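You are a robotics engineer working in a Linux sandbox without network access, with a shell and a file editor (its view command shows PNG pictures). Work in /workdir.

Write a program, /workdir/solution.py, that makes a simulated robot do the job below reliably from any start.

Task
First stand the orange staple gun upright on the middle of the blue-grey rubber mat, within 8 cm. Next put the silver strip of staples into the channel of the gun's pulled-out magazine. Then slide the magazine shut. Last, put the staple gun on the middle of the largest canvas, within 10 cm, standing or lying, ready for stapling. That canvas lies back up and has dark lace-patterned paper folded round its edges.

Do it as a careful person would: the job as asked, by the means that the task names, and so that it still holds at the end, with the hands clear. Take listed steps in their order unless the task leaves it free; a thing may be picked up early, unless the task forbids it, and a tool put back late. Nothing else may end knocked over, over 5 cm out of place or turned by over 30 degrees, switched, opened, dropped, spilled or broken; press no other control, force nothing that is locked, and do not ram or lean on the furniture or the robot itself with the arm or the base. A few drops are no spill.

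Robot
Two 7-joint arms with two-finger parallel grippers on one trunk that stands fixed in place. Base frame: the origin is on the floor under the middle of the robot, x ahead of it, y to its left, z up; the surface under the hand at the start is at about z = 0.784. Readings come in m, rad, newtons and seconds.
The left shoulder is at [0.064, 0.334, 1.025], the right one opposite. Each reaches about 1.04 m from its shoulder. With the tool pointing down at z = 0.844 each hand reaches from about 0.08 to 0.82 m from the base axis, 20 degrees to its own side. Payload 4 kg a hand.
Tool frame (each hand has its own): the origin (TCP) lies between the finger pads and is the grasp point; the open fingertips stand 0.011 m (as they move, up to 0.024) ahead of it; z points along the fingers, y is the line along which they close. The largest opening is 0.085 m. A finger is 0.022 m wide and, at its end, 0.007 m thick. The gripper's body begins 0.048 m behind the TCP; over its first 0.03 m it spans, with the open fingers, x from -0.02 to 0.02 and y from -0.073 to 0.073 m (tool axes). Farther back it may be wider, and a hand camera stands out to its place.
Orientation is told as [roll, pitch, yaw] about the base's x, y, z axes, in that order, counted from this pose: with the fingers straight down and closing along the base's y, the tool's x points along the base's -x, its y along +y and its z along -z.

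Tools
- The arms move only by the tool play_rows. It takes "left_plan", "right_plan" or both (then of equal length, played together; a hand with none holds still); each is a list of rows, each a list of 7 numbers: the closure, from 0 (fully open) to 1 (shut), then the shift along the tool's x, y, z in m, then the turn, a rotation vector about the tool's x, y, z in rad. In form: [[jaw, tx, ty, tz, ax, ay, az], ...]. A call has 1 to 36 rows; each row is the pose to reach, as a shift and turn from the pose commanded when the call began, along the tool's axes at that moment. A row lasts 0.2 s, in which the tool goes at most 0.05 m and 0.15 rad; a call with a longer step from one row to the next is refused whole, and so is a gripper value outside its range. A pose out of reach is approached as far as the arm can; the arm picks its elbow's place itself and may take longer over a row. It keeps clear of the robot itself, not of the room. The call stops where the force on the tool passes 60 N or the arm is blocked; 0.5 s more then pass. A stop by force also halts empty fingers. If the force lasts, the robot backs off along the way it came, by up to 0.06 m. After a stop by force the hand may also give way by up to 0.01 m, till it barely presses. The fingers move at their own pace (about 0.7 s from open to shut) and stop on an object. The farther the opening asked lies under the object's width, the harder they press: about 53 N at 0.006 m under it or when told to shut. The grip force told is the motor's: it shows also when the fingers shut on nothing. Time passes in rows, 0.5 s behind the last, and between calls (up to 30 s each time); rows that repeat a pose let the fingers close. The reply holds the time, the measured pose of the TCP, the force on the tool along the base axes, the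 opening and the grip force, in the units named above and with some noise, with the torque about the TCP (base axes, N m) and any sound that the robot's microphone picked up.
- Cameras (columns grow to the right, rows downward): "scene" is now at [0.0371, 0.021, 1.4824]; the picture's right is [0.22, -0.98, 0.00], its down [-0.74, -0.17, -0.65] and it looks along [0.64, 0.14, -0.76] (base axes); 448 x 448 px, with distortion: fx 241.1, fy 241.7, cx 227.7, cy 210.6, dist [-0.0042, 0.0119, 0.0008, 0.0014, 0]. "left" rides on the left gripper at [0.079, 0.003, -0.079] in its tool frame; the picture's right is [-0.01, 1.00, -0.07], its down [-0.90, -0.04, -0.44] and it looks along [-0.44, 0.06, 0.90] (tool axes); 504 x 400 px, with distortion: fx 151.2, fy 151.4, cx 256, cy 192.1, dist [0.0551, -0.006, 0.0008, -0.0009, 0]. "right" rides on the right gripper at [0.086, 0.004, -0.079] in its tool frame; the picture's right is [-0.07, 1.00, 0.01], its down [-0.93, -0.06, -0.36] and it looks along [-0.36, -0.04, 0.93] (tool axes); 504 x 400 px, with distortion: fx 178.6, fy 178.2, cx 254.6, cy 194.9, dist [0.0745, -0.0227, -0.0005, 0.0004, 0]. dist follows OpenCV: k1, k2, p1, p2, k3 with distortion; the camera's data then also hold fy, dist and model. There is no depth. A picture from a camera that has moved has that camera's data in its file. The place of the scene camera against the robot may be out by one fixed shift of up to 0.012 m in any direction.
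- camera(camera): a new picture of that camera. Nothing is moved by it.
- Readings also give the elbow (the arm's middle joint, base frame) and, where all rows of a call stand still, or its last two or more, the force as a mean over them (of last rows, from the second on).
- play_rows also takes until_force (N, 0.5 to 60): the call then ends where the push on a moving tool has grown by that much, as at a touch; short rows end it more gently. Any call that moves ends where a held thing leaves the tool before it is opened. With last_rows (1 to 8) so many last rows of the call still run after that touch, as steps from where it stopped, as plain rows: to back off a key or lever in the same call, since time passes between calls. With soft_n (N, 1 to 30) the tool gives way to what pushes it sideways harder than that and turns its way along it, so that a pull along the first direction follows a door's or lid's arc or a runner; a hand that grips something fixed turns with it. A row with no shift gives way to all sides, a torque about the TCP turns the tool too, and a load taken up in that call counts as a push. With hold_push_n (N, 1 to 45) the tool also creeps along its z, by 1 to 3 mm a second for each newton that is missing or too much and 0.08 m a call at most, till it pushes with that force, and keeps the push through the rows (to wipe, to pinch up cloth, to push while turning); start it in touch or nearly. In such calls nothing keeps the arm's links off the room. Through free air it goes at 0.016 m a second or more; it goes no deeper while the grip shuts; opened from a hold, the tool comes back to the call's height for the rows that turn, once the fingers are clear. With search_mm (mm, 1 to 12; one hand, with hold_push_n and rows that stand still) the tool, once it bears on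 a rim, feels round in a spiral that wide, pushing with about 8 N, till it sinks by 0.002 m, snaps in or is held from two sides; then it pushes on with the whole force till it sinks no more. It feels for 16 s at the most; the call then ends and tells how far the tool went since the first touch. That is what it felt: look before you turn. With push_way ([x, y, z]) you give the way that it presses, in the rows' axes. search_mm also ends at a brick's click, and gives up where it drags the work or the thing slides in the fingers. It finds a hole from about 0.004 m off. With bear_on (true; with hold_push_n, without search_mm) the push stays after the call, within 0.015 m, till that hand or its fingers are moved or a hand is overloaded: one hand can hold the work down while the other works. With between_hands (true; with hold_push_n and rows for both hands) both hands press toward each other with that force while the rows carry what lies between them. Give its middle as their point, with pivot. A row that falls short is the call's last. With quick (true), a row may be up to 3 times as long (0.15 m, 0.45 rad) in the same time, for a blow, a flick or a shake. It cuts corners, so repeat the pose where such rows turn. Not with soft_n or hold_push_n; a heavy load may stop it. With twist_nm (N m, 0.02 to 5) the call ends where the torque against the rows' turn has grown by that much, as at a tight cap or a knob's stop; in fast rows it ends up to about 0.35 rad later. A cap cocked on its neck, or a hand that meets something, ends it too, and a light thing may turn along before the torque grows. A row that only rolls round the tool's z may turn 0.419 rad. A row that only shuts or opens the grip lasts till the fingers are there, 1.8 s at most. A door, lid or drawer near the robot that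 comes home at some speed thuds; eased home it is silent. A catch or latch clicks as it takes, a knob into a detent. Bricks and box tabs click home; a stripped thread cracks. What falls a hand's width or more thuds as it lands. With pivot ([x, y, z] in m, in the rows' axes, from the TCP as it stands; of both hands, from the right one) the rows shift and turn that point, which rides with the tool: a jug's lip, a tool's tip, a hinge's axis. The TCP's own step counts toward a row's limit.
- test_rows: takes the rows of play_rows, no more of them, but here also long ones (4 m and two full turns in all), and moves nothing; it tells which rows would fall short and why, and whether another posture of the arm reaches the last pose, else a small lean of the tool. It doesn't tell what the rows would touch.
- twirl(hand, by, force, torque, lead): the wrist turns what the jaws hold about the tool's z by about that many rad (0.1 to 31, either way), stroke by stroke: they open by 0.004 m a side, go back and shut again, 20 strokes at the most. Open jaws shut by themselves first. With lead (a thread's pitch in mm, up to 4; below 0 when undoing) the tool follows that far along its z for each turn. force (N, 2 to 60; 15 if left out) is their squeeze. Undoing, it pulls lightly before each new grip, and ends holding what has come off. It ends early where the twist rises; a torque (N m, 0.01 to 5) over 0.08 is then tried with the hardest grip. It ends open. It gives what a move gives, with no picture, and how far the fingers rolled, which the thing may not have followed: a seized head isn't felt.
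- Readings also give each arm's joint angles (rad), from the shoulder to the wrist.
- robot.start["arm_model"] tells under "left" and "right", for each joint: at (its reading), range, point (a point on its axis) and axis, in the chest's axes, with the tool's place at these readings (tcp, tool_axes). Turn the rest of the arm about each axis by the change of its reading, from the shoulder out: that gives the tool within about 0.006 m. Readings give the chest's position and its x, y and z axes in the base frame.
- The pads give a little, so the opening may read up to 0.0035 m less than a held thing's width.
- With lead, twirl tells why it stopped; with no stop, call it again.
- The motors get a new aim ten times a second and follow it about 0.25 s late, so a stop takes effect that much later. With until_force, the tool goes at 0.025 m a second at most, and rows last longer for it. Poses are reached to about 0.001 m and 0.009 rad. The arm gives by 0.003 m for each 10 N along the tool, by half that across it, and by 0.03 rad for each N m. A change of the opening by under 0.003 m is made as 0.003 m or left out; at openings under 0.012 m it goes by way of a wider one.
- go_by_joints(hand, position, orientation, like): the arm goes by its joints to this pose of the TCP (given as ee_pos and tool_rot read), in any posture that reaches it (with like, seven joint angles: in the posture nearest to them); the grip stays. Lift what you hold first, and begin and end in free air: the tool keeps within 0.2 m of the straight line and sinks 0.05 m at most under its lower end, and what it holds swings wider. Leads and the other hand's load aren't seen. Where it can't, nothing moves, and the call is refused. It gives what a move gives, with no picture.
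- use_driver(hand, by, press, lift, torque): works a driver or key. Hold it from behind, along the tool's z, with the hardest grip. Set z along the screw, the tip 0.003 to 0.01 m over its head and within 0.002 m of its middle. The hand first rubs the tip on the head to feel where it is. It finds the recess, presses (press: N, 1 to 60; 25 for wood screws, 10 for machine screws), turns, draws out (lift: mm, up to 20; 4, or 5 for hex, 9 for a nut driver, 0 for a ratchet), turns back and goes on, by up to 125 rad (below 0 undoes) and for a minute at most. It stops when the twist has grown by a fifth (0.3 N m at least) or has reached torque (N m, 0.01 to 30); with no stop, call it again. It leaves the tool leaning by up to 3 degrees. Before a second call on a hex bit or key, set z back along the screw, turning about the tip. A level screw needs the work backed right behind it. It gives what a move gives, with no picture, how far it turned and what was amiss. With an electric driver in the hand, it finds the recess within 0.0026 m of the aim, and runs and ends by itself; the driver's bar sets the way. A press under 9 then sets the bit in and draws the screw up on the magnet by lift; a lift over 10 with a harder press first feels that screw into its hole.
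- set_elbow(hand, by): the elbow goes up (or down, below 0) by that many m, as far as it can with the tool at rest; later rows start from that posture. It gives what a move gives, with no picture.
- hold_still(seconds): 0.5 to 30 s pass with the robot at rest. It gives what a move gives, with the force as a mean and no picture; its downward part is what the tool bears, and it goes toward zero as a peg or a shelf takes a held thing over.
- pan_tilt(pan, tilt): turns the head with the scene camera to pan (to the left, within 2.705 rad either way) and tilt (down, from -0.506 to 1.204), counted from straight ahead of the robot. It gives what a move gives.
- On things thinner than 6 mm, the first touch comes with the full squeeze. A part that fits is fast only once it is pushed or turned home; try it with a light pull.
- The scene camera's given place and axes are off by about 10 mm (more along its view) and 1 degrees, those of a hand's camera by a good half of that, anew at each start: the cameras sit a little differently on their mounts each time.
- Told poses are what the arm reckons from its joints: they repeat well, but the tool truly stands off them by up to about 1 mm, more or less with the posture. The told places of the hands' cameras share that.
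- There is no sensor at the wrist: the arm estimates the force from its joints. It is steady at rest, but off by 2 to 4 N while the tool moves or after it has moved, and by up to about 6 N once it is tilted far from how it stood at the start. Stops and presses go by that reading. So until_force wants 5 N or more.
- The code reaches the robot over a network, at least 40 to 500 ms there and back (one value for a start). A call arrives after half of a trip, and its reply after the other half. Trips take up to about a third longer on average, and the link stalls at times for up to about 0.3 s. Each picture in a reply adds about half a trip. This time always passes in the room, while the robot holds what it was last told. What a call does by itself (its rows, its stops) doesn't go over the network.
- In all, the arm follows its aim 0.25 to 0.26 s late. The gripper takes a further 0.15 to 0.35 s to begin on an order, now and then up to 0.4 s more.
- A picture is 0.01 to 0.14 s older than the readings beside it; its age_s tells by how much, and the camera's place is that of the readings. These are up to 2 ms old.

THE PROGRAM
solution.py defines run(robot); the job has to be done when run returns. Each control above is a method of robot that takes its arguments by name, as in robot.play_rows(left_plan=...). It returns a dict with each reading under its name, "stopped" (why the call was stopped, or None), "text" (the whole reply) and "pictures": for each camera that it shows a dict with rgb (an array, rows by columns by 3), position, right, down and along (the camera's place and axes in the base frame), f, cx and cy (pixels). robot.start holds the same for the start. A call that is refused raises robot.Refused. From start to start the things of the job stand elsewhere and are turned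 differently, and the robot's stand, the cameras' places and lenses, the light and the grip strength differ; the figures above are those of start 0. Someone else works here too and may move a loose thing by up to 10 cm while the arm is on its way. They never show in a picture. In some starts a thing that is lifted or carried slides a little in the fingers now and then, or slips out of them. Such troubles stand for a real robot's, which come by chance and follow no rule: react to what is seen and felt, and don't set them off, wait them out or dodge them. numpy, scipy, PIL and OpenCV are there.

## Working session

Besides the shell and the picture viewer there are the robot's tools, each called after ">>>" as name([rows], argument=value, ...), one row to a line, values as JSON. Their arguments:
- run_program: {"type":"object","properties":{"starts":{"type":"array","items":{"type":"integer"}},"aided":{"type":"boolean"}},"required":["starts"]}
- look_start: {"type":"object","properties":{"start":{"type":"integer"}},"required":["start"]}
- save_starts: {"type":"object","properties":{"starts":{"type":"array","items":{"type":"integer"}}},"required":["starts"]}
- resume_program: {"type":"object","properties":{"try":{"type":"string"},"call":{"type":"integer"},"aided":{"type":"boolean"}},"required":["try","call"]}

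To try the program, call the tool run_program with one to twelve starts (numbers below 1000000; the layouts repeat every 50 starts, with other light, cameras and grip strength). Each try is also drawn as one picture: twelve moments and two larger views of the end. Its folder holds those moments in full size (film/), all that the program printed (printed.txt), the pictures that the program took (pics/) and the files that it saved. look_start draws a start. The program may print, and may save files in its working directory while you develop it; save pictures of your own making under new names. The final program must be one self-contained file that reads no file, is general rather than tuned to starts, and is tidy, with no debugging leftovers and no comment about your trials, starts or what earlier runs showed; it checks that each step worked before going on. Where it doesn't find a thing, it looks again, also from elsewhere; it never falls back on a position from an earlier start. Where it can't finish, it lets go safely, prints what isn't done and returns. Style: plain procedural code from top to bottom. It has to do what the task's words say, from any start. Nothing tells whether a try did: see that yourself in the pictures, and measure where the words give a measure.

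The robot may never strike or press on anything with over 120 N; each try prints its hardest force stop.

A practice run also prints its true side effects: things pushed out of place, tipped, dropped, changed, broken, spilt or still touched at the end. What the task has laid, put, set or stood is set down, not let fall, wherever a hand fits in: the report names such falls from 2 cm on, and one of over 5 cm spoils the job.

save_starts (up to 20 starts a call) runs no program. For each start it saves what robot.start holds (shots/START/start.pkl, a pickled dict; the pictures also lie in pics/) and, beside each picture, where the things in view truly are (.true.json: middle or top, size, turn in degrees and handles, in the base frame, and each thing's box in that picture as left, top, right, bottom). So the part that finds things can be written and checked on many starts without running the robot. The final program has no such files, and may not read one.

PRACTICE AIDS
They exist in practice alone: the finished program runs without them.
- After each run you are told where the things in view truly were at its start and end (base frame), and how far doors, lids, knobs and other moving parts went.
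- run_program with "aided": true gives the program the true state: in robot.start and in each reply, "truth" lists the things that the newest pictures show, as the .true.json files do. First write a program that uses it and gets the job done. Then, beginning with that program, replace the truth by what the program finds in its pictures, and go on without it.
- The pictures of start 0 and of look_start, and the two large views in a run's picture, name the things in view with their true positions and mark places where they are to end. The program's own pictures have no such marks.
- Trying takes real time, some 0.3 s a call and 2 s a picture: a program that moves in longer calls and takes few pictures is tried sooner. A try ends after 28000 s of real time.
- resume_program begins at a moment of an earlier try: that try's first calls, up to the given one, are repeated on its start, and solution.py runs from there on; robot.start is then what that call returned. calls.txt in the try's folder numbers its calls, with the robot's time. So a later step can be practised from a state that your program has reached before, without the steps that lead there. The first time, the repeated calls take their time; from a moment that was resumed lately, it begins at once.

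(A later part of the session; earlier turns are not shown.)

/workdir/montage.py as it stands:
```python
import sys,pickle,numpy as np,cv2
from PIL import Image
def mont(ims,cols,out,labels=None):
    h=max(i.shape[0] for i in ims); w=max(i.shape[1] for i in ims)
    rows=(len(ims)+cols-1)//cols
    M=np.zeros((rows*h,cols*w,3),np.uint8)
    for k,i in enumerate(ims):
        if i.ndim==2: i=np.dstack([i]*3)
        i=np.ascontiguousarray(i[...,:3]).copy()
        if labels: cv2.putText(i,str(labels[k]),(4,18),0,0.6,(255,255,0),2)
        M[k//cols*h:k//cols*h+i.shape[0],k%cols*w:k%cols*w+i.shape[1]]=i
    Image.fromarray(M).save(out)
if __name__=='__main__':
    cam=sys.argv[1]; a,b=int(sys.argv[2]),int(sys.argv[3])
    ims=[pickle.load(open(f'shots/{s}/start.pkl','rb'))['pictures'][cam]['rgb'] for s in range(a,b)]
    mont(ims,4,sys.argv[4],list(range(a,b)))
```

View /workdir/v/a.png

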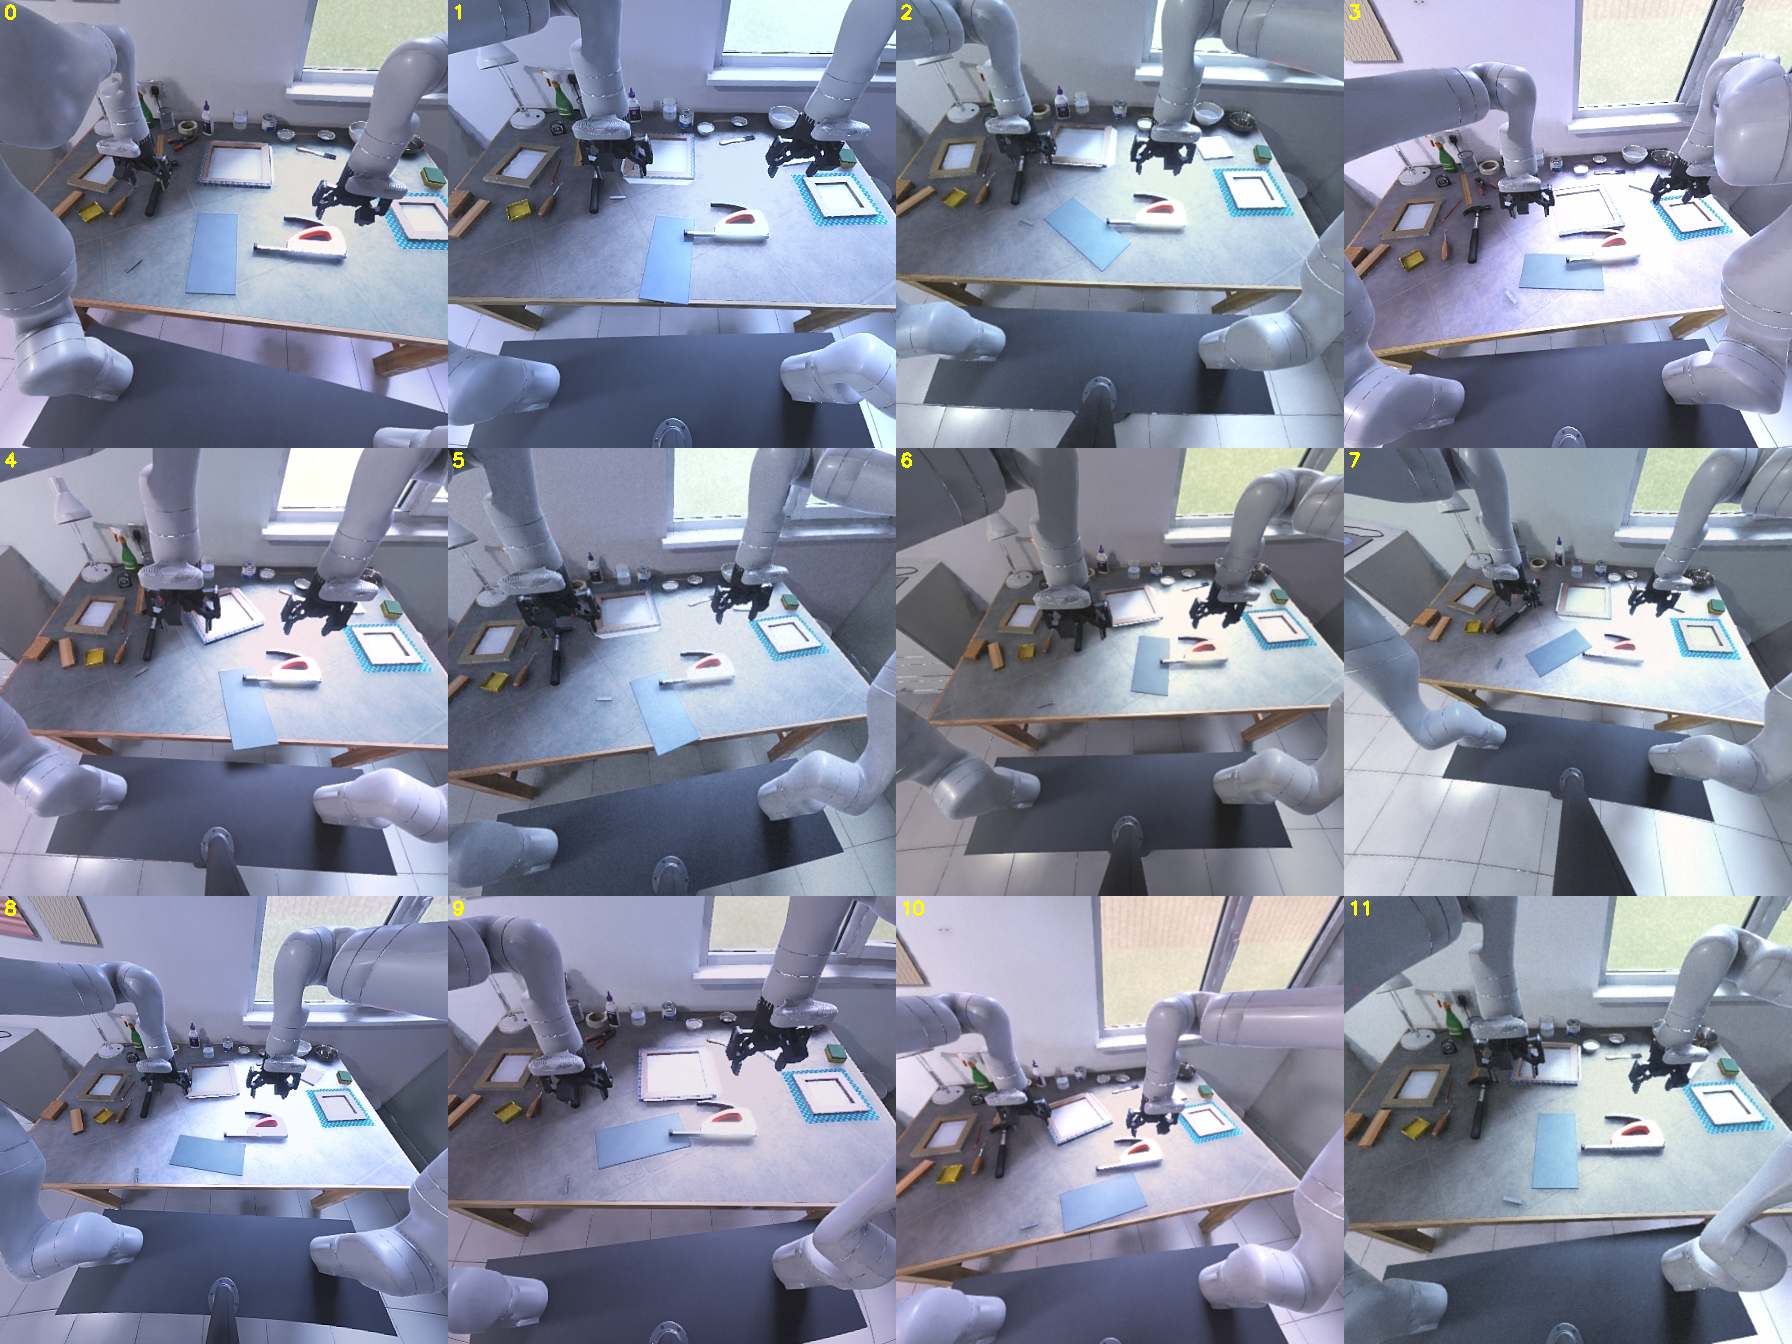

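```bash
cd /workdir; python3 montage.py right 0 12 v/a.png; python3 montage.py left 0 12 v/b.png; python3 -c "
import pickle,numpy as np
from scipy.spatial.transform import Rotation as Ro
np.set_printoptions(precision=3,suppress=True,linewidth=200)
for s in range(0,40):
    d=pickle.load(open(f'shots/{s}/start.pkl','rb'))
    o=[s]
    for h in ('left','right'):
        p=d['pictures'][h]; R=Ro.from_euler('xyz',d[h+'_tool_rot']).as_matrix()@np.diag([-1,1,-1])
        o+=[np.array(d[h+'_ee_pos']),R.T@(p['position']-d[h+'_ee_pos']),R.T@p['along'],p['f'],p['model']]
    p=d['pictures']['scene']
    print(*o,p['f'],p['model'],p['position'],d['head pan, tilt'])
"
```

```text
0 [0.466 0.339 1.038] [ 0.08   0.004 -0.081] [-0.442  0.055  0.895] 151.2 radial [ 0.434 -0.152  1.05 ] [ 0.087  0.004 -0.079] [-0.357 -0.036  0.933] 178.6 radial 241.1 radial [0.037 0.021 1.482] [0.223, 0.859]
1 [0.447 0.109 1.103] [ 0.082  0.007 -0.08 ] [-0.415 -0.038  0.909] 192.8 radial [ 0.456 -0.296  1.09 ] [ 0.082  0.001 -0.079] [-0.368 -0.063  0.928] 206.7 radial 228.1 radial [ 0.034 -0.003  1.476] [-0.033, 0.925]
2 [0.5   0.212 1.045] [ 0.078  0.003 -0.078] [-0.446  0.058  0.893] 170.3 radial [ 0.441 -0.13   1.081] [ 0.082 -0.002 -0.075] [-0.494 -0.055  0.868] 186.5 radial 225.0 radial [0.028 0.004 1.47 ] [0.051, 1.0]
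3 [0.454 0.074 1.07 ] [ 0.078 -0.005 -0.076] [-0.458  0.011  0.889] 181.6 radial [ 0.482 -0.359  1.065] [ 0.077  0.003 -0.078] [-0.467  0.059  0.882] 152.5 radial 200.4 radial [ 0.04  -0.005  1.483] [-0.058, 0.85]
4 [0.365 0.092 1.147] [ 0.078 -0.004 -0.081] [-0.481 -0.014  0.876] 158.4 radial [ 0.414 -0.199  1.098] [ 0.081 -0.003 -0.079] [-0.478 -0.021  0.878] 194.0 radial 202.5 radial [0.029 0.002 1.471] [0.026, 0.986]
5 [0.436 0.143 1.137] [ 0.081  0.004 -0.075] [-0.385  0.051  0.922] 150.8 radial [ 0.471 -0.272  1.095] [ 0.081 -0.002 -0.078] [-0.39  -0.062  0.919] 209.0 radial 213.8 radial [ 0.033 -0.017  1.476] [-0.185, 0.923]
6 [0.364 0.093 1.145] [ 0.085  0.004 -0.081] [-0.431  0.023  0.902] 172.1 radial [ 0.471 -0.272  1.066] [ 0.085  0.003 -0.077] [-0.473 -0.028  0.88 ] 173.3 radial 196.3 radial [ 0.032 -0.001  1.474] [-0.012, 0.953]
7 [0.482 0.253 1.059] [ 0.084  0.005 -0.078] [-0.378  0.057  0.924] 180.7 radial [ 0.505 -0.198  1.049] [ 0.079 -0.002 -0.079] [-0.411  0.034  0.911] 204.5 radial 161.2 radial [0.022 0.009 1.465] [0.113, 1.063]
8 [0.502 0.211 1.038] [ 0.081 -0.002 -0.081] [-0.422 -0.044  0.905] 163.8 radial [ 0.445 -0.115  1.096] [ 0.082 -0.004 -0.078] [-0.381  0.063  0.922] 153.8 radial 173.2 radial [0.035 0.002 1.477] [0.023, 0.918]
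9 [0.437 0.145 1.046] [ 0.075  0.003 -0.077] [-0.454  0.054  0.889] 178.9 radial [ 0.39  -0.243  1.136] [ 0.081 -0.003 -0.077] [-0.368  0.022  0.929] 170.5 radial 234.0 radial [ 0.033 -0.011  1.475] [-0.124, 0.939]
10 [0.506 0.198 1.052] [ 0.08  -0.001 -0.077] [-0.492  0.009  0.871] 185.7 radial [ 0.426 -0.173  1.059] [ 0.08   0.006 -0.074] [-0.404 -0.002  0.915] 160.0 radial 188.4 radial [ 0.04  -0.01   1.484] [-0.108, 0.843]
11 [0.456 0.062 1.135] [ 0.084 -0.004 -0.08 ] [-0.439 -0.056  0.897] 180.4 radial [ 0.452 -0.302  1.055] [ 0.085 -0.005 -0.079] [-0.384  0.004  0.923] 160.9 radial 225.9 radial [ 0.035 -0.012  1.478] [-0.127, 0.906]
12 [0.451 0.092 1.043] [ 0.084 -0.004 -0.076] [-0.508 -0.019  0.861] 156.6 radial [ 0.404 -0.221  1.126] [ 0.082  0.001 -0.078] [-0.427 -0.027  0.904] 162.9 radial 194.2 radial [ 0.035 -0.004  1.478] [-0.049, 0.911]
13 [0.488 0.239 1.063] [ 0.081  0.003 -0.077] [-0.36   0.047  0.931] 156.0 radial [ 0.425 -0.175  1.07 ] [ 0.08   0.006 -0.077] [-0.432  0.061  0.9  ] 164.2 radial 174.8 radial [0.044 0.002 1.488] [0.014, 0.798]
14 [0.456 0.062 1.122] [ 0.08  -0.003 -0.077] [-0.391  0.005  0.92 ] 192.0 radial [ 0.447 -0.31   1.097] [ 0.083  0.002 -0.079] [-0.427 -0.065  0.902] 161.1 radial 222.3 radial [ 0.026 -0.019  1.47 ] [-0.23, 1.002]
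15 [0.442 0.127 1.041] [ 0.083 -0.005 -0.077] [-0.461  0.006  0.888] 163.1 radial [ 0.505 -0.2    1.05 ] [ 0.086 -0.006 -0.074] [-0.435 -0.011  0.9  ] 231.6 radial 239.6 radial [0.025 0.002 1.466] [0.03, 1.04]
16 [0.429 0.166 1.111] [ 0.08   0.005 -0.075] [-0.434 -0.037  0.9  ] 153.6 radial [ 0.423 -0.179  1.092] [ 0.083 -0.    -0.076] [-0.454 -0.018  0.891] 159.6 radial 241.9 radial [0.035 0.011 1.477] [0.119, 0.913]
17 [0.442 0.128 1.086] [ 0.079  0.004 -0.074] [-0.46  -0.046  0.887] 171.4 radial [ 0.417 -0.193  1.081] [ 0.076 -0.004 -0.075] [-0.388  0.067  0.919] 204.6 radial 212.6 radial [0.035 0.    1.477] [0.0, 0.92]
18 [0.427 0.171 1.088] [ 0.085 -0.004 -0.079] [-0.479 -0.025  0.877] 155.9 radial [ 0.41  -0.207  1.119] [ 0.087  0.001 -0.079] [-0.358  0.04   0.933] 147.5 radial 187.4 radial [ 0.037 -0.002  1.479] [-0.017, 0.894]
19 [0.441 0.128 1.05 ] [ 0.078 -0.002 -0.077] [-0.432 -0.034  0.901] 179.8 radial [ 0.417 -0.192  1.113] [ 0.077  0.006 -0.074] [-0.401 -0.032  0.915] 180.9 radial 220.0 radial [ 0.036 -0.017  1.48 ] [-0.178, 0.89]
20 [0.439 0.14  1.055] [ 0.085 -0.003 -0.078] [-0.476 -0.016  0.879] 190.6 radial [ 0.406 -0.216  1.09 ] [ 0.076 -0.003 -0.075] [-0.463 -0.026  0.886] 228.5 radial 168.4 radial [ 0.027 -0.002  1.469] [-0.019, 1.011]
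21 [0.407 0.213 1.117] [ 0.085  0.006 -0.077] [-0.391 -0.014  0.92 ] 189.4 radial [ 0.439 -0.136  1.107] [ 0.086  0.003 -0.08 ] [-0.42   0.058  0.906] 145.7 radial 176.8 radial [0.022 0.019 1.466] [0.237, 1.047]
22 [0.433 0.154 1.132] [ 0.081  0.005 -0.077] [-0.46   0.049  0.887] 176.3 radial [ 0.419 -0.189  1.076] [ 0.086 -0.006 -0.077] [-0.4   -0.018  0.916] 178.4 radial 168.9 radial [0.031 0.018 1.475] [0.206, 0.944]
23 [0.448 0.104 1.071] [ 0.079 -0.001 -0.078] [-0.373  0.059  0.926] 158.3 radial [ 0.469 -0.275  1.04 ] [ 0.081 -0.004 -0.074] [-0.454  0.037  0.89 ] 187.7 radial 175.0 radial [ 0.018 -0.023  1.463] [-0.297, 1.08]
24 [0.455 0.07  1.074] [ 0.082 -0.003 -0.076] [-0.414  0.03   0.91 ] 164.5 radial [ 0.389 -0.245  1.131] [ 0.085 -0.005 -0.073] [-0.372 -0.016  0.928] 212.8 radial 203.8 radial [ 0.033 -0.003  1.474] [-0.033, 0.946]
25 [0.435 0.151 1.138] [ 0.075 -0.002 -0.075] [-0.394 -0.056  0.917] 175.2 radial [ 0.465 -0.282  1.039] [ 0.079  0.002 -0.074] [-0.398  0.04   0.916] 163.9 radial 171.5 radial [0.038 0.005 1.48 ] [0.054, 0.88]
26 [0.499 0.216 1.053] [ 0.085  0.005 -0.081] [-0.475 -0.023  0.88 ] 184.4 radial [ 0.508 -0.323  1.047] [ 0.083 -0.004 -0.079] [-0.443 -0.066  0.894] 166.3 radial 183.2 radial [ 0.028 -0.003  1.47 ] [-0.037, 1.0]
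27 [0.428 0.168 1.063] [ 0.081 -0.005 -0.077] [-0.364 -0.045  0.93 ] 195.4 radial [ 0.485 -0.243  1.038] [ 0.084  0.002 -0.076] [-0.417 -0.007  0.909] 183.8 radial 204.4 radial [0.035 0.003 1.478] [0.028, 0.913]
28 [0.436 0.146 1.094] [ 0.08  -0.004 -0.078] [-0.446  0.033  0.894] 167.4 radial [ 0.483 -0.248  1.068] [ 0.08   0.005 -0.077] [-0.438 -0.008  0.899] 174.1 radial 211.4 radial [ 0.035 -0.011  1.477] [-0.117, 0.913]
29 [0.445 0.116 1.062] [ 0.077  0.004 -0.075] [-0.431 -0.049  0.901] 203.0 radial [ 0.392 -0.242  1.115] [ 0.081 -0.    -0.076] [-0.368  0.025  0.929] 191.0 radial 238.0 radial [ 0.024 -0.009  1.466] [-0.106, 1.045]
30 [0.452 0.084 1.093] [ 0.076  0.004 -0.078] [-0.359  0.032  0.933] 251.2 radial [ 0.48  -0.357  1.03 ] [ 0.083 -0.001 -0.077] [-0.481  0.058  0.875] 204.0 radial 183.4 radial [ 0.046 -0.012  1.492] [-0.117, 0.759]
31 [0.438 0.14  1.062] [ 0.08  -0.003 -0.078] [-0.448 -0.008  0.894] 142.3 radial [ 0.489 -0.238  1.047] [ 0.086 -0.001 -0.079] [-0.428 -0.027  0.903] 162.1 radial 221.2 radial [ 0.027 -0.005  1.468] [-0.065, 1.016]
32 [0.42  0.188 1.096] [ 0.075  0.001 -0.075] [-0.458 -0.012  0.889] 142.9 radial [ 0.458 -0.293  1.077] [ 0.082 -0.006 -0.074] [-0.366 -0.025  0.93 ] 196.4 radial 190.5 radial [0.027 0.004 1.468] [0.054, 1.018]
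33 [0.42  0.186 1.115] [ 0.076  0.001 -0.076] [-0.42   0.062  0.905] 148.3 radial [ 0.482 -0.251  1.076] [ 0.085  0.002 -0.079] [-0.406  0.065  0.912] 199.1 radial 215.4 radial [ 0.039 -0.002  1.482] [-0.024, 0.871]
34 [0.414 0.201 1.116] [ 0.077 -0.001 -0.076] [-0.356  0.007  0.935] 155.1 radial [ 0.443 -0.124  1.082] [ 0.083  0.001 -0.079] [-0.382 -0.066  0.922] 184.8 radial 175.2 radial [0.02  0.003 1.462] [0.037, 1.094]
35 [0.446 0.118 1.081] [ 0.086  0.001 -0.079] [-0.392  0.002  0.92 ] 173.9 radial [ 0.415 -0.198  1.099] [ 0.077  0.003 -0.074] [-0.497  0.005  0.868] 197.8 radial 175.4 radial [ 0.027 -0.002  1.469] [-0.028, 1.011]
36 [0.452 0.083 1.039] [ 0.08   0.006 -0.079] [-0.496 -0.022  0.868] 181.2 radial [ 0.412 -0.205  1.137] [ 0.079  0.006 -0.077] [-0.448  0.     0.894] 158.7 radial 183.6 radial [0.026 0.    1.467] [0.005, 1.031]
37 [0.426 0.173 1.116] [ 0.078 -0.001 -0.078] [-0.419  0.062  0.906] 201.3 radial [ 0.419 -0.189  1.075] [ 0.08  -0.002 -0.075] [-0.439 -0.05   0.897] 173.3 radial 187.7 radial [ 0.033 -0.015  1.476] [-0.169, 0.932]
38 [0.506 0.197 1.054] [ 0.076  0.007 -0.075] [-0.355  0.023  0.935] 183.6 radial [ 0.414 -0.2    1.132] [ 0.082 -0.002 -0.076] [-0.361 -0.028  0.932] 174.7 radial 198.0 radial [0.027 0.013 1.47 ] [0.159, 1.0]
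39 [0.44  0.135 1.047] [ 0.089 -0.002 -0.077] [-0.366 -0.053  0.929] 219.0 radial [ 0.454 -0.299  1.049] [ 0.078 -0.006 -0.08 ] [-0.364 -0.022  0.931] 186.1 radial 236.3 radial [ 0.026 -0.     1.468] [0.0, 1.021]
```

View /workdir/v/a.png

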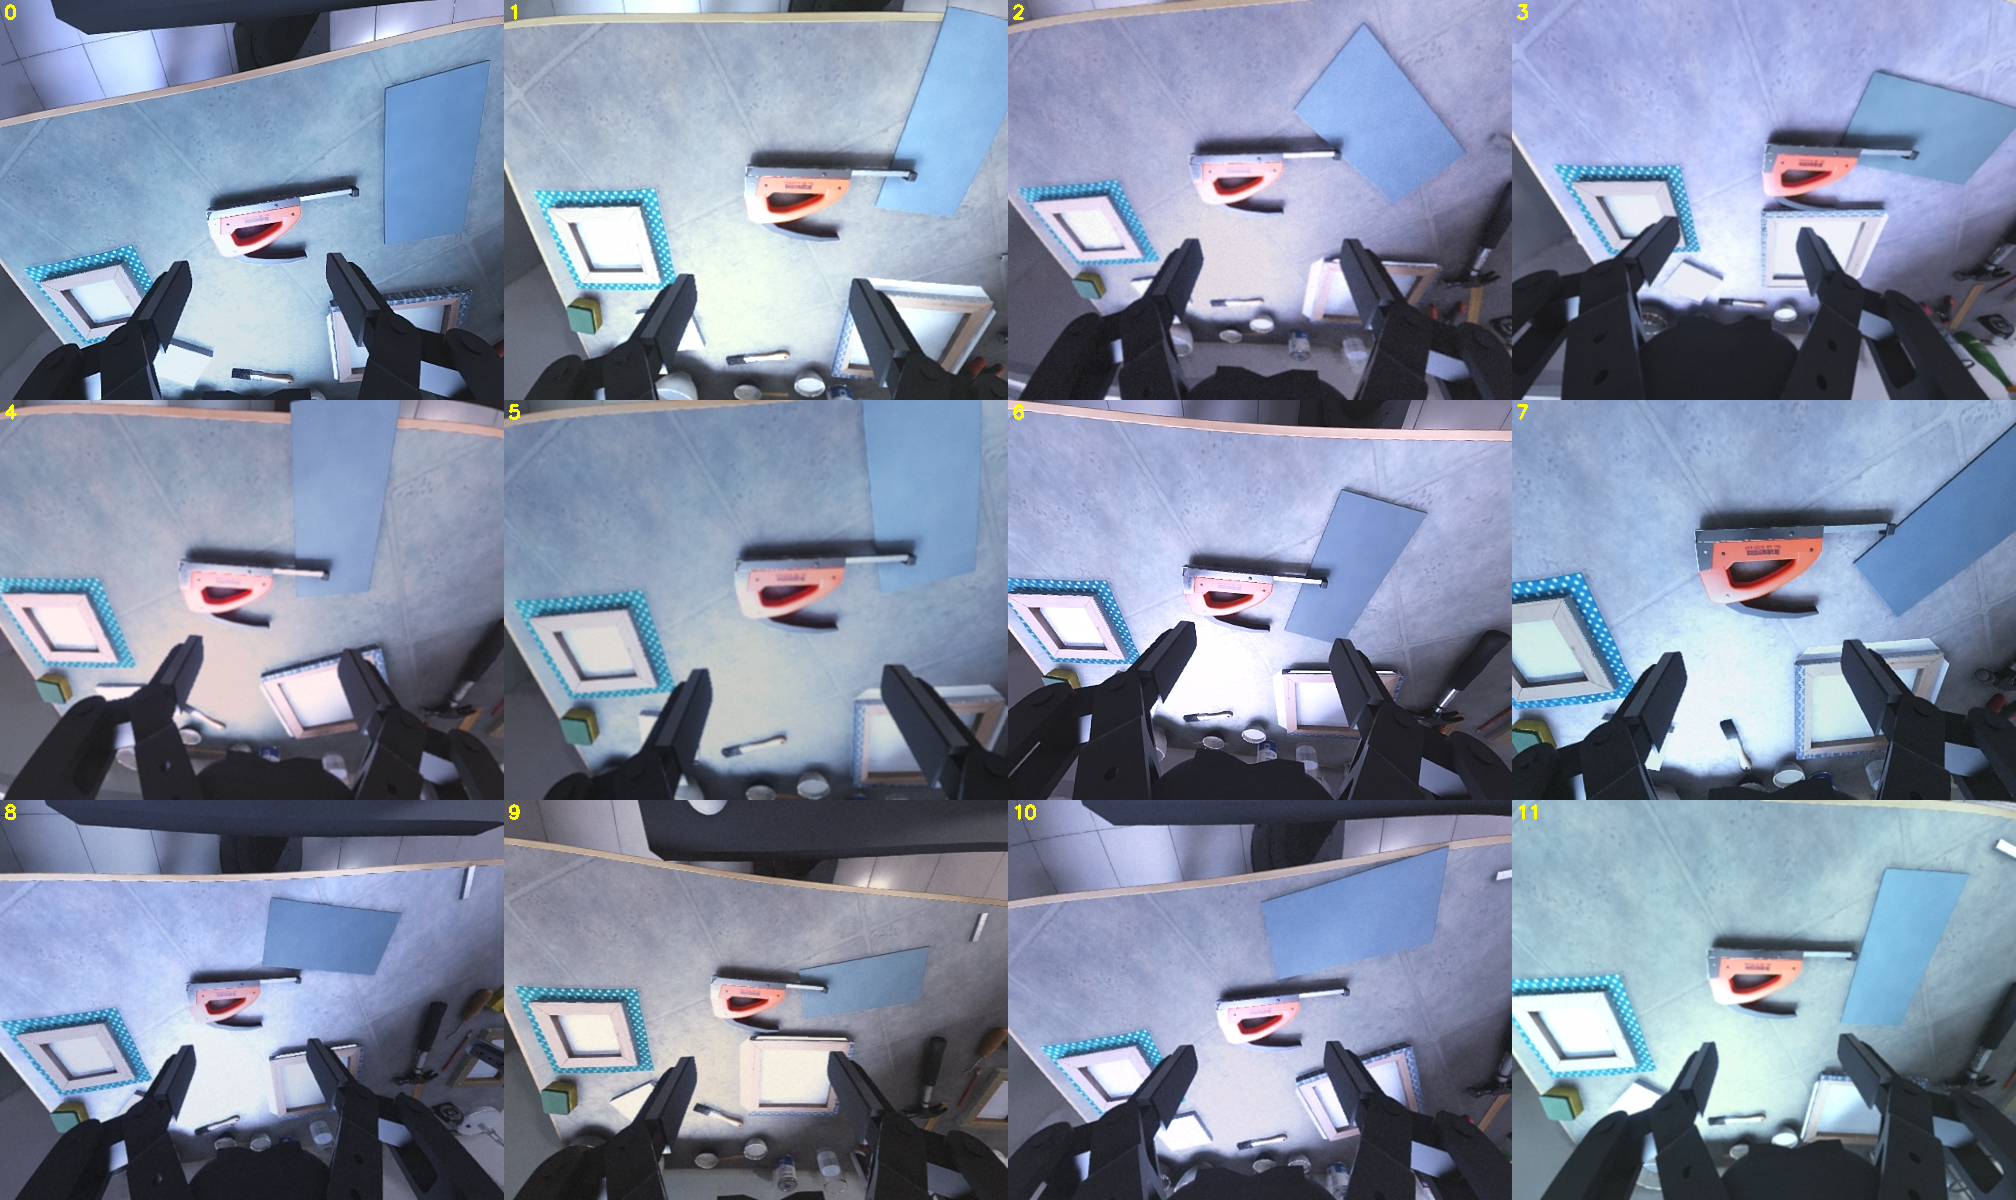

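View /workdir/v/b.png

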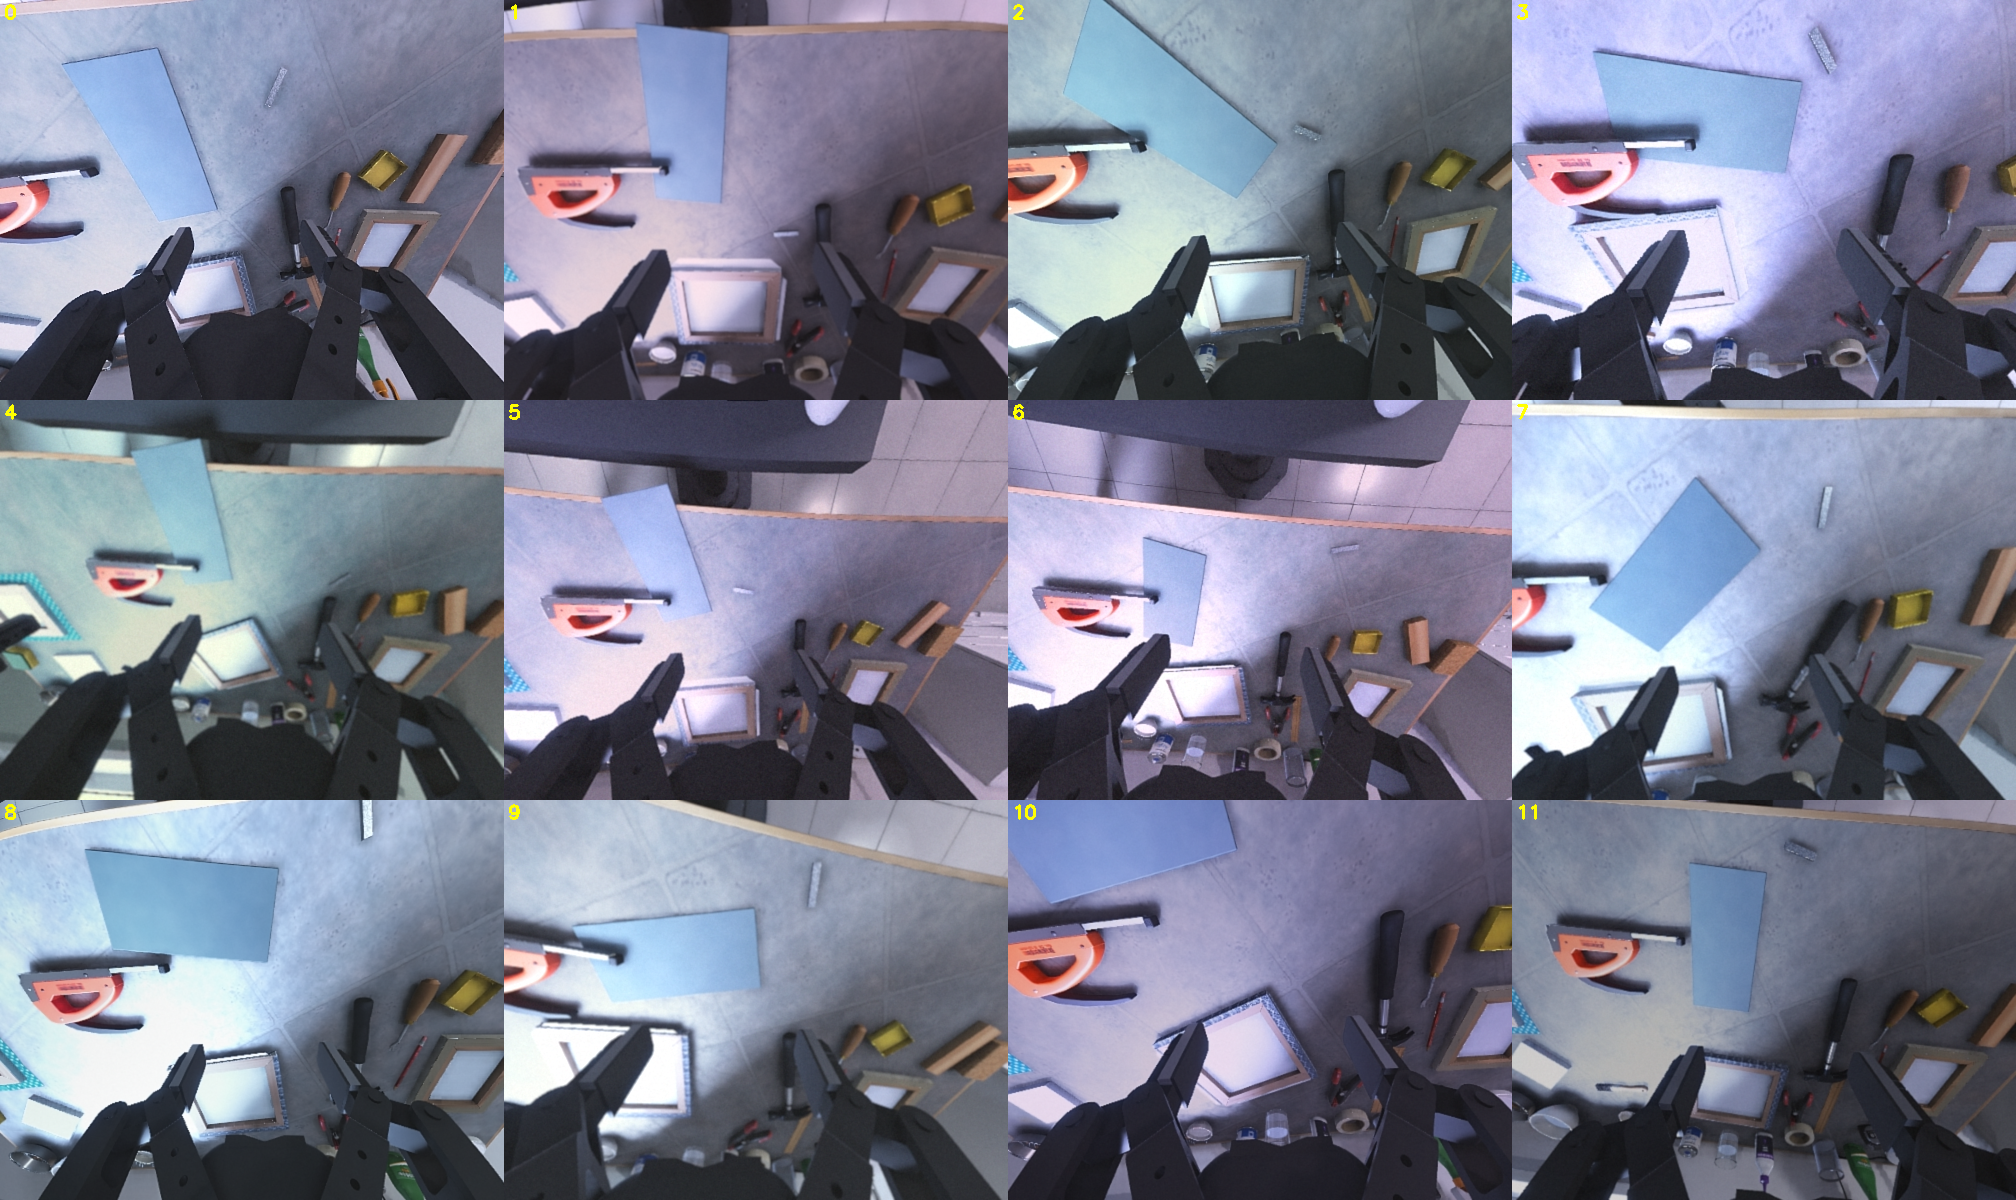

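```bash
cd /workdir; cat > xlib.py <<'E'
import pickle
import numpy as np
import cv2
from scipy.spatial.transform import Rotation as Rot
np.set_printoptions(precision=4, suppress=True, linewidth=200)
DOWN = np.diag([-1.0, 1.0, -1.0])
S = {}
def unit(v):
    v = np.asarray(v, float); return v / np.linalg.norm(v)
def rv(axis, a): return Rot.from_rotvec(unit(axis) * a).as_matrix()
def frame(z, x):
    z = unit(z); x = np.asarray(x, float); x = unit(x - z * (x @ z))
    return np.column_stack([x, np.cross(z, x), z])
def init(robot):
    S['robot'] = robot; S['r'] = robot.start; S['n'] = 0
    S['jaw'] = {h: (1.0 if robot.start[h + '_finger_force'] > 5 else float(np.clip(1 - robot.start[h + '_opening'] / 0.085, 0, 1))) for h in ('left', 'right')}
def pose(h):
    r = S['r']
    return np.array(r[h + '_ee_pos']), Rot.from_euler('xyz', r[h + '_tool_rot']).as_matrix() @ DOWN
def rows_to(h, p, R, jaw=None, step=0.04, turn=0.13):
    p0, R0 = pose(h)
    if p is None: p = p0
    if R is None: R = R0
    if jaw is None: jaw = S['jaw'][h]
    d = R0.T @ (np.array(p) - p0); w = Rot.from_matrix(R0.T @ R).as_rotvec()
    n = int(max(1, np.ceil(np.linalg.norm(d) / step), np.ceil(np.linalg.norm(w) / turn)))
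    return [[float(jaw)] + list(map(float, d * k / n)) + list(map(float, w * k / n)) for k in range(1, n + 1)]
def move(h, p=None, R=None, jaw=None, step=0.04, turn=0.13, **kw):
    if p is None: p = pose(h)[0]
    if R is None: R = pose(h)[1]
    while True:
        rows = rows_to(h, p, R, jaw, step, turn)
        S['jaw'][h] = rows[0][0]
        r = S['r'] = S['robot'].play_rows(**{h + '_plan': rows[:36]}, **kw)
        if len(rows) <= 36 or r['stopped']: break
    q, Q = pose(h)
    print('move', h, 't', r['time_s'], q, 'err', q - p, round(float(Rot.from_matrix(Q.T @ R).magnitude()), 4), 'F', r[h + '_ft_force'], 'T', r[h + '_wrist_torque'], 'open', r[h + '_opening'], r[h + '_finger_force'], r['stopped'], r.get('sound'), r[h+'_joint angles'])
    return r
def grip(h, jaw):
    S['jaw'][h] = jaw
    r = S['r'] = S['robot'].play_rows(**{h + '_plan': [[jaw, 0, 0, 0, 0, 0, 0]]})
    print('grip', h, r[h + '_opening'], r[h + '_finger_force'], r[h + '_ft_force'], r['stopped'], pose(h)[0])
    return r
def shot(cam, name=None):
    r = S['r'] = S['robot'].camera(camera=cam)
    S['n'] += 1
    pickle.dump(r, open('s%02d_%s.pkl' % (S['n'], name or cam), 'wb'))
    return r
def things(r):
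    t = r['truth']
    if isinstance(t, dict): t = t.get('things', t)
    return {x['name']: x for x in t}
E
cat > x1.py <<'E'
def run(robot):
    init(robot)
    print([m for m in dir(robot) if not m.startswith('_')])
    print(robot.start['truth'])
    T = things(robot.start)
    g = np.array(T['staple gun']['centre']); s = np.array(T['strip of staples']['centre'])
    m = np.array(T['staple magazine']['centre'])
    r = move('right', g + [0.04, 0.03, 0.08], DOWN)
    print(r['text'], r.keys(), r['pictures'].keys())
    shot('right')
    move('right', m + [0.05, 0.0, 0.04], DOWN); shot('right')
    R = rv([0,0,1], np.pi/2) @ DOWN
    move('right', m + [0.05, 0.0, 0.08], R); shot('right')
    R = rv([0,0,1], np.pi*0.95) @ DOWN
    move('right', m + [0.03, 0.0, 0.03], R); shot('right')
    move('right', g + [0.08, 0.0, 0.04], R); shot('right')
    move('right', g + [0.0, -0.1, 0.25], DOWN)
    move('left', s + [0.04, 0, 0.04], DOWN); shot('left')
    R = rv([0,0,1], np.radians(62)) @ DOWN
    move('left', s + [-0.02, -0.03, 0.02], R); shot('left')
    R = rv([0,0,1], np.radians(-28)) @ DOWN
    move('left', s + [-0.0, 0.0, 0.02], R); r=shot('left')
    print(r['text'])
    move('left', [0.78,0.18,1.05], DOWN); r=shot('left')
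E
cat xlib.py x1.py > solution.py
```

```text
(no output)
```

>>> run_program(starts=[0], aided=true)

```text
start 0: the program crashed; ended at 3 s after 2 calls; force stops 0; side effects: none; picture: runs/003_start0/film.png
truly, at the start (base frame, m): staple gun middle [0.549, -0.161, 0.797], turned -153.0 degrees; iron rest top [0.451, 0.163, 0.789], turned -80.0 degrees; strip of staples middle [0.337, 0.401, 0.787], turned 62.0 degrees; staple channel top [0.478, -0.022, 0.797], turned -153.0 degrees; staple magazine middle [0.481, -0.004, 0.797], slid to 0.095 (shut 0.0, open 0.095); large canvas middle [0.913, 0.179, 0.792], turned -82.0 degrees; silicone iron rest middle [0.451, 0.163, 0.786], turned -80.0 degrees; staple gun lever middle [0.625, -0.148, 0.797], turned to -0.0 degrees (shut 0.0, open 27.0); staple lifter middle [0.596, 0.562, 0.795], turned -4.0 degrees; staple box middle [0.505, 0.656, 0.793], turned -32.0 degrees; claw hammer middle [0.694, 0.469, 0.798], turned 11.0 degrees
truly, at the end (base frame, m): staple gun middle [0.549, -0.161, 0.797], turned -153.0 degrees; iron rest top [0.451, 0.163, 0.789], turned -80.0 degrees; strip of staples middle [0.337, 0.401, 0.787], turned 62.0 degrees; staple channel top [0.478, -0.022, 0.797], turned -153.0 degrees; staple magazine middle [0.481, -0.004, 0.797], slid to 0.095 (shut 0.0, open 0.095); large canvas middle [0.913, 0.179, 0.792], turned -82.0 degrees; staple gun lever middle [0.625, -0.148, 0.797], turned to -0.0 degrees (shut 0.0, open 27.0); silicone iron rest middle [0.451, 0.163, 0.786], turned -80.0 degrees; staple lifter middle [0.596, 0.562, 0.795], turned -4.0 degrees; staple box middle [0.505, 0.656, 0.793], turned -32.0 degrees; claw hammer middle [0.694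, 0.469, 0.798], turned 11.0 degrees
truly, parts that move: staple magazine slides from 0 (shut) to 95 (open) mm: 95 at the start, 95 to 95 on the way, 95 at the end; staple gun lever turns from 0 (shut) to 27 (open) degrees: -0 at the start, -0 to -0 on the way, -0 at the end
: [0.505, 0.656, 0.793], 'size': [0.07, 0.072, 0.02], 'yaw': -32.0, 'tilt': 0, 'foot_top_z': [0.783, 0.803]}, {'name': 'claw hammer', 'centre': [0.694, 0.469, 0.798], 'size': [0.323, 0.13, 0.03], 'yaw': 11.0, 'tilt': 0, 'foot_top_z': [0.783, 0.814]}]
move right t 2.6 [ 0.5894 -0.1312  0.8777] err [ 0.0004 -0.0002  0.0007] 0.0028 F [0.0, 1.0, 0.2] T [-0.27, 0.12, 0.26] open 0.0853 0.0 None None [0.087, 0.819, -0.532, 1.286, 0.419, 1.147, 2.491]
time_s: 2.6
left_ee_pos: [0.466, 0.3393, 1.0378]
left_tool_rot: [0.0, -0.002, -0.002]
left_ft_force: [0.0, -0.1, 0.4]
left_wrist_torque: [-0.02, 0.05, 0.03]
left_opening: 0.0853
left_finger_force: 0.2
left_joint angles: [0.759, 0.365, 1.101, 1.625, -0.332, 1.356, -2.752]
left_elbow: [0.179, 0.2291, 1.4161]
right_ee_pos: [0.5894, -0.1312, 0.8777]
right_tool_rot: [0.0, 0.002, -0.002]
right_ft_force: [0.0, 1.0, 0.2]
right_wrist_torque: [-0.27, 0.12, 0.26]
right_opening: 0.0853
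right_finger_force: 0.0
right_joint angles: [0.087, 0.819, -0.532, 1.286, 0.419, 1.147, 2.491]
right_elbow: [0.365, -0.3099, 1.3142]
right joints allow a turn about the tool's z of: [6.283, -0.873]
chest position: [-0.0002, -0.0001, 1.0249]
chest axes: [[1.0, 0.0, 0.0], [0.0, 1.0, 0.0], [0.0, 0.0, 1.0]]
head pan, tilt: [0.223, 0.859] dict_keys(['stopped', 'text', 'time_s', 'left_ee_pos', 'left_tool_rot', 'left_ft_force', 'left_wrist_torque', 'left_opening', 'left_finger_force', 'left_joint angles', 'left_elbow', 'right_ee_pos', 'right_tool_rot', 'right_ft_force', 'right_wrist_torque', 'right_opening', 'right_finger_force', 'right_joint angles', 'right_elbow', "right joints allow a turn about the tool's z of", 'chest position', 'chest axes', 'head pan, tilt', 'truth', 'pictures']) dict_keys([])
Traceback (most recent call last):
  File "solution.py", line 63, in run
    move('right', m + [0.05, 0.0, 0.04], DOWN); shot('right')
    ~~~~^^^^^^^^^^^^^^^^^^^^^^^^^^^^^^^^^^^^^^
  File "solution.py", line 32, in move
    rows = rows_to(h, p, R, jaw, step, turn)
  File "solution.py", line 21, in rows_to
    p0, R0 = pose(h)
             ~~~~^^^
  File "solution.py", line 19, in pose
    return np.array(r[h + '_ee_pos']), Rot.from_euler('xyz', r[h + '_tool_rot']).as_matrix() @ DOWN
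                    ~^^^^^^^^^^^^^^^
KeyError: 'right_ee_pos'
```

```bash
cd /workdir; python3 - <<'E'
s=open('xlib.py').read()
s=s.replace("""    r = S['r'] = S['robot'].camera(camera=cam)
""","""    r = dict(S['r']); r.update(S['robot'].camera(camera=cam))
""")
open('xlib.py','w').write(s)
E
cat xlib.py x1.py > solution.py; head -c 600 runs/003_start0/printed.txt; ls -R runs/003_start0
```

```text
['Refused', 'start']
[{'name': 'staple gun', 'centre': [0.549, -0.161, 0.797], 'size': [0.028, 0.19, 0.118], 'yaw': -153.0, 'tilt': 90, 'foot_top_z': [0.783, 0.812]}, {'name': 'iron rest', 'top': [0.451, 0.163, 0.789], 'size': [0.14, 0.3], 'yaw': -80.0}, {'name': 'strip of staples', 'centre': [0.337, 0.401, 0.787], 'size': [0.011, 0.06, 0.008], 'yaw': 62.0, 'tilt': 0, 'foot_top_z': [0.783, 0.791]}, {'name': 'staple channel', 'top': [0.478, -0.022, 0.797], 'size': [0.014, 0.088], 'yaw': -153.0}, {'name': 'staple magazine', 'centre': [0.481, -0.004, 0.797], 'handles': [[0.481, 0.031, 0.797]], 'mruns/003_start0:
calls.txt
film
film.png
pics
printed.txt
s01_right.pkl
solution.py

runs/003_start0/film:
00_0s.png
01_0s.png
02_0s.png
03_0s.png
04_0s.png
05_0s.png
06_3s.png
07_3s.png
08_3s.png
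09_3s.png
10_3s.png
11_3s.png

runs/003_start0/pics:
000_left.json
000_left.png
000_right.json
000_right.png
000_scene.json
000_scene.png
002_right.json
002_right.png
```

>>> run_program(starts=[0], aided=true)

```text
start 0: the program ran to its end; ended at 30 s after 19 calls; force stops 0; side effects: none; picture: runs/004_start0/film.png
truly, at the start (base frame, m): staple gun middle [0.549, -0.161, 0.797], turned -153.0 degrees; iron rest top [0.451, 0.163, 0.789], turned -80.0 degrees; strip of staples middle [0.337, 0.401, 0.787], turned 62.0 degrees; staple channel top [0.478, -0.022, 0.797], turned -153.0 degrees; staple magazine middle [0.481, -0.004, 0.797], slid to 0.095 (shut 0.0, open 0.095); large canvas middle [0.913, 0.179, 0.792], turned -82.0 degrees; silicone iron rest middle [0.451, 0.163, 0.786], turned -80.0 degrees; staple gun lever middle [0.625, -0.148, 0.797], turned to -0.0 degrees (shut 0.0, open 27.0); staple lifter middle [0.596, 0.562, 0.795], turned -4.0 degrees; staple box middle [0.505, 0.656, 0.793], turned -32.0 degrees; claw hammer middle [0.694, 0.469, 0.798], turned 11.0 degrees
truly, at the end (base frame, m): staple gun middle [0.549, -0.161, 0.797], turned -153.0 degrees; iron rest top [0.451, 0.163, 0.789], turned -80.0 degrees; strip of staples middle [0.262, 0.44, 0.787], turned 63.0 degrees; staple channel top [0.478, -0.022, 0.797], turned -153.0 degrees; staple magazine middle [0.481, -0.004, 0.797], slid to 0.095 (shut 0.0, open 0.095); large canvas middle [0.913, 0.179, 0.792], turned -82.0 degrees; staple gun lever middle [0.625, -0.148, 0.797], turned to -0.0 degrees (shut 0.0, open 27.0); black lace paper middle [0.915, 0.178, 0.788], its own corners [[0.744, 0.293, 0.8], [0.792, 0.009, 0.805],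 [1.085, 0.048, 0.784], [1.046, 0.334, 0.802]], 86% lying open; claw hammer middle [0.694, 0.469, 0.798], turned 11.0 degrees; silicone iron rest middle [0.451, 0.163, 0.786], turned -80.0 degrees; small canvas middle [0.736, -0.554, 0.792], turned -80.0 degrees; teal dotted cotton middle [0.736, -0.555, 0.784], its own corners [[0.578, -0.442, 0.784], [0.623, -0.709, 0.784], [0.891, -0.666, 0.784], [0.846, -0.399, 0.784]], 100% lying open; staple lifter middle [0.596, 0.562, 0.795], turned -4.0 degrees; pencil middle [0.76, 0.599, 0.787], turned 0.0 degrees
truly, parts that move: staple magazine slides from 0 (shut) to 95 (open) mm: 95 at the start, 95 to 95 on the way, 95 at the end; staple gun lever turns from 0 (shut) to 27 (open) degrees: -0 at the start, -0 to -0 on the way, -0 at the end
.147, 2.491]
right_elbow: [0.365, -0.3099, 1.3142]
right joints allow a turn about the tool's z of: [6.283, -0.873]
chest position: [-0.0002, -0.0001, 1.0249]
chest axes: [[1.0, 0.0, 0.0], [0.0, 1.0, 0.0], [0.0, 0.0, 1.0]]
head pan, tilt: [0.223, 0.859] dict_keys(['stopped', 'text', 'time_s', 'left_ee_pos', 'left_tool_rot', 'left_ft_force', 'left_wrist_torque', 'left_opening', 'left_finger_force', 'left_joint angles', 'left_elbow', 'right_ee_pos', 'right_tool_rot', 'right_ft_force', 'right_wrist_torque', 'right_opening', 'right_finger_force', 'right_joint angles', 'right_elbow', "right joints allow a turn about the tool's z of", 'chest position', 'chest axes', 'head pan, tilt', 'truth', 'pictures']) dict_keys([])
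move right t 4.4 [ 0.5301 -0.0043  0.8363] err [-0.0009 -0.0003 -0.0007] 0.005 F [0.2, 0.9, 0.0] T [-0.21, 0.14, 0.06] open 0.0853 0.1 None None [0.349, 0.881, -0.504, 1.3, 0.443, 1.072, 2.227]
move right t 8.2 [ 0.5316 -0.0051  0.8699] err [ 0.0006 -0.0011 -0.0071] 0.2668 F [-1.2, 1.1, 1.4] T [-0.15, -0.01, 0.07] open 0.0853 0.0 None None [0.113, 1.473, -1.885, 1.258, 1.576, 1.897, 3.058]
move right t 10.2 [ 0.531  -0.0052  0.8691] err [ 0.02   -0.0012  0.0421] 1.6805 F [-0.5, 1.2, 1.3] T [-0.22, 0.05, 0.07] open 0.0853 0.1 None None [0.112, 1.473, -1.883, 1.262, 1.574, 1.894, 3.056]
move right t 11.5 [ 0.531  -0.0052  0.8692] err [-0.098   0.1558  0.0322] 1.6805 F [-0.5, 1.2, 1.4] T [-0.22, 0.05, 0.06] open 0.0853 0.0 None None [0.112, 1.473, -1.883, 1.262, 1.574, 1.894, 3.056]
move right t 14.9 [ 0.5501 -0.261   1.0472] err [0.0011 0.     0.0002] 0.0049 F [-0.1, 0.9, -0.9] T [-0.25, -0.07, -0.07] open 0.0853 0.1 None None [-0.476, 0.906, -1.566, 1.239, 0.929, 1.768, 2.313]
move left t 17.6 [0.3776 0.4008 0.8274] err [ 0.0006 -0.0002  0.0004] 0.0028 F [0.1, 1.3, 1.0] T [-0.19, -0.08, -0.02] open 0.0853 0.1 None None [0.41, 0.522, 0.86, 2.232, -0.663, 0.66, -2.21]
move left t 21.1 [0.3159 0.3715 0.8069] err [-0.0011  0.0005 -0.0001] 0.003 F [-0.7, 1.6, 1.1] T [-0.17, -0.18, -0.05] open 0.0853 0.1 None None [0.66, 0.62, 1.161, 2.454, -1.0, 0.682, -2.92]
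move left t 24.8 [0.3376 0.4009 0.8068] err [ 0.0006 -0.0001 -0.0002] 0.0026 F [-0.2, 0.9, 0.4] T [-0.06, -0.1, -0.02] open 0.0853 0.1 None None [0.298, 0.494, 0.731, 2.365, -0.707, 0.506, -1.642]
taken
move left t 29.2 [0.7123 0.2141 1.0136] err [-0.0677  0.0341 -0.0364] 0.0751 F [-2.2, 1.7, 0.5] T [-0.41, -0.18, -0.11] open 0.0853 0.0 None None [0.337, 1.068, 1.176, 0.349, -1.035, 1.913, -3.061]
```

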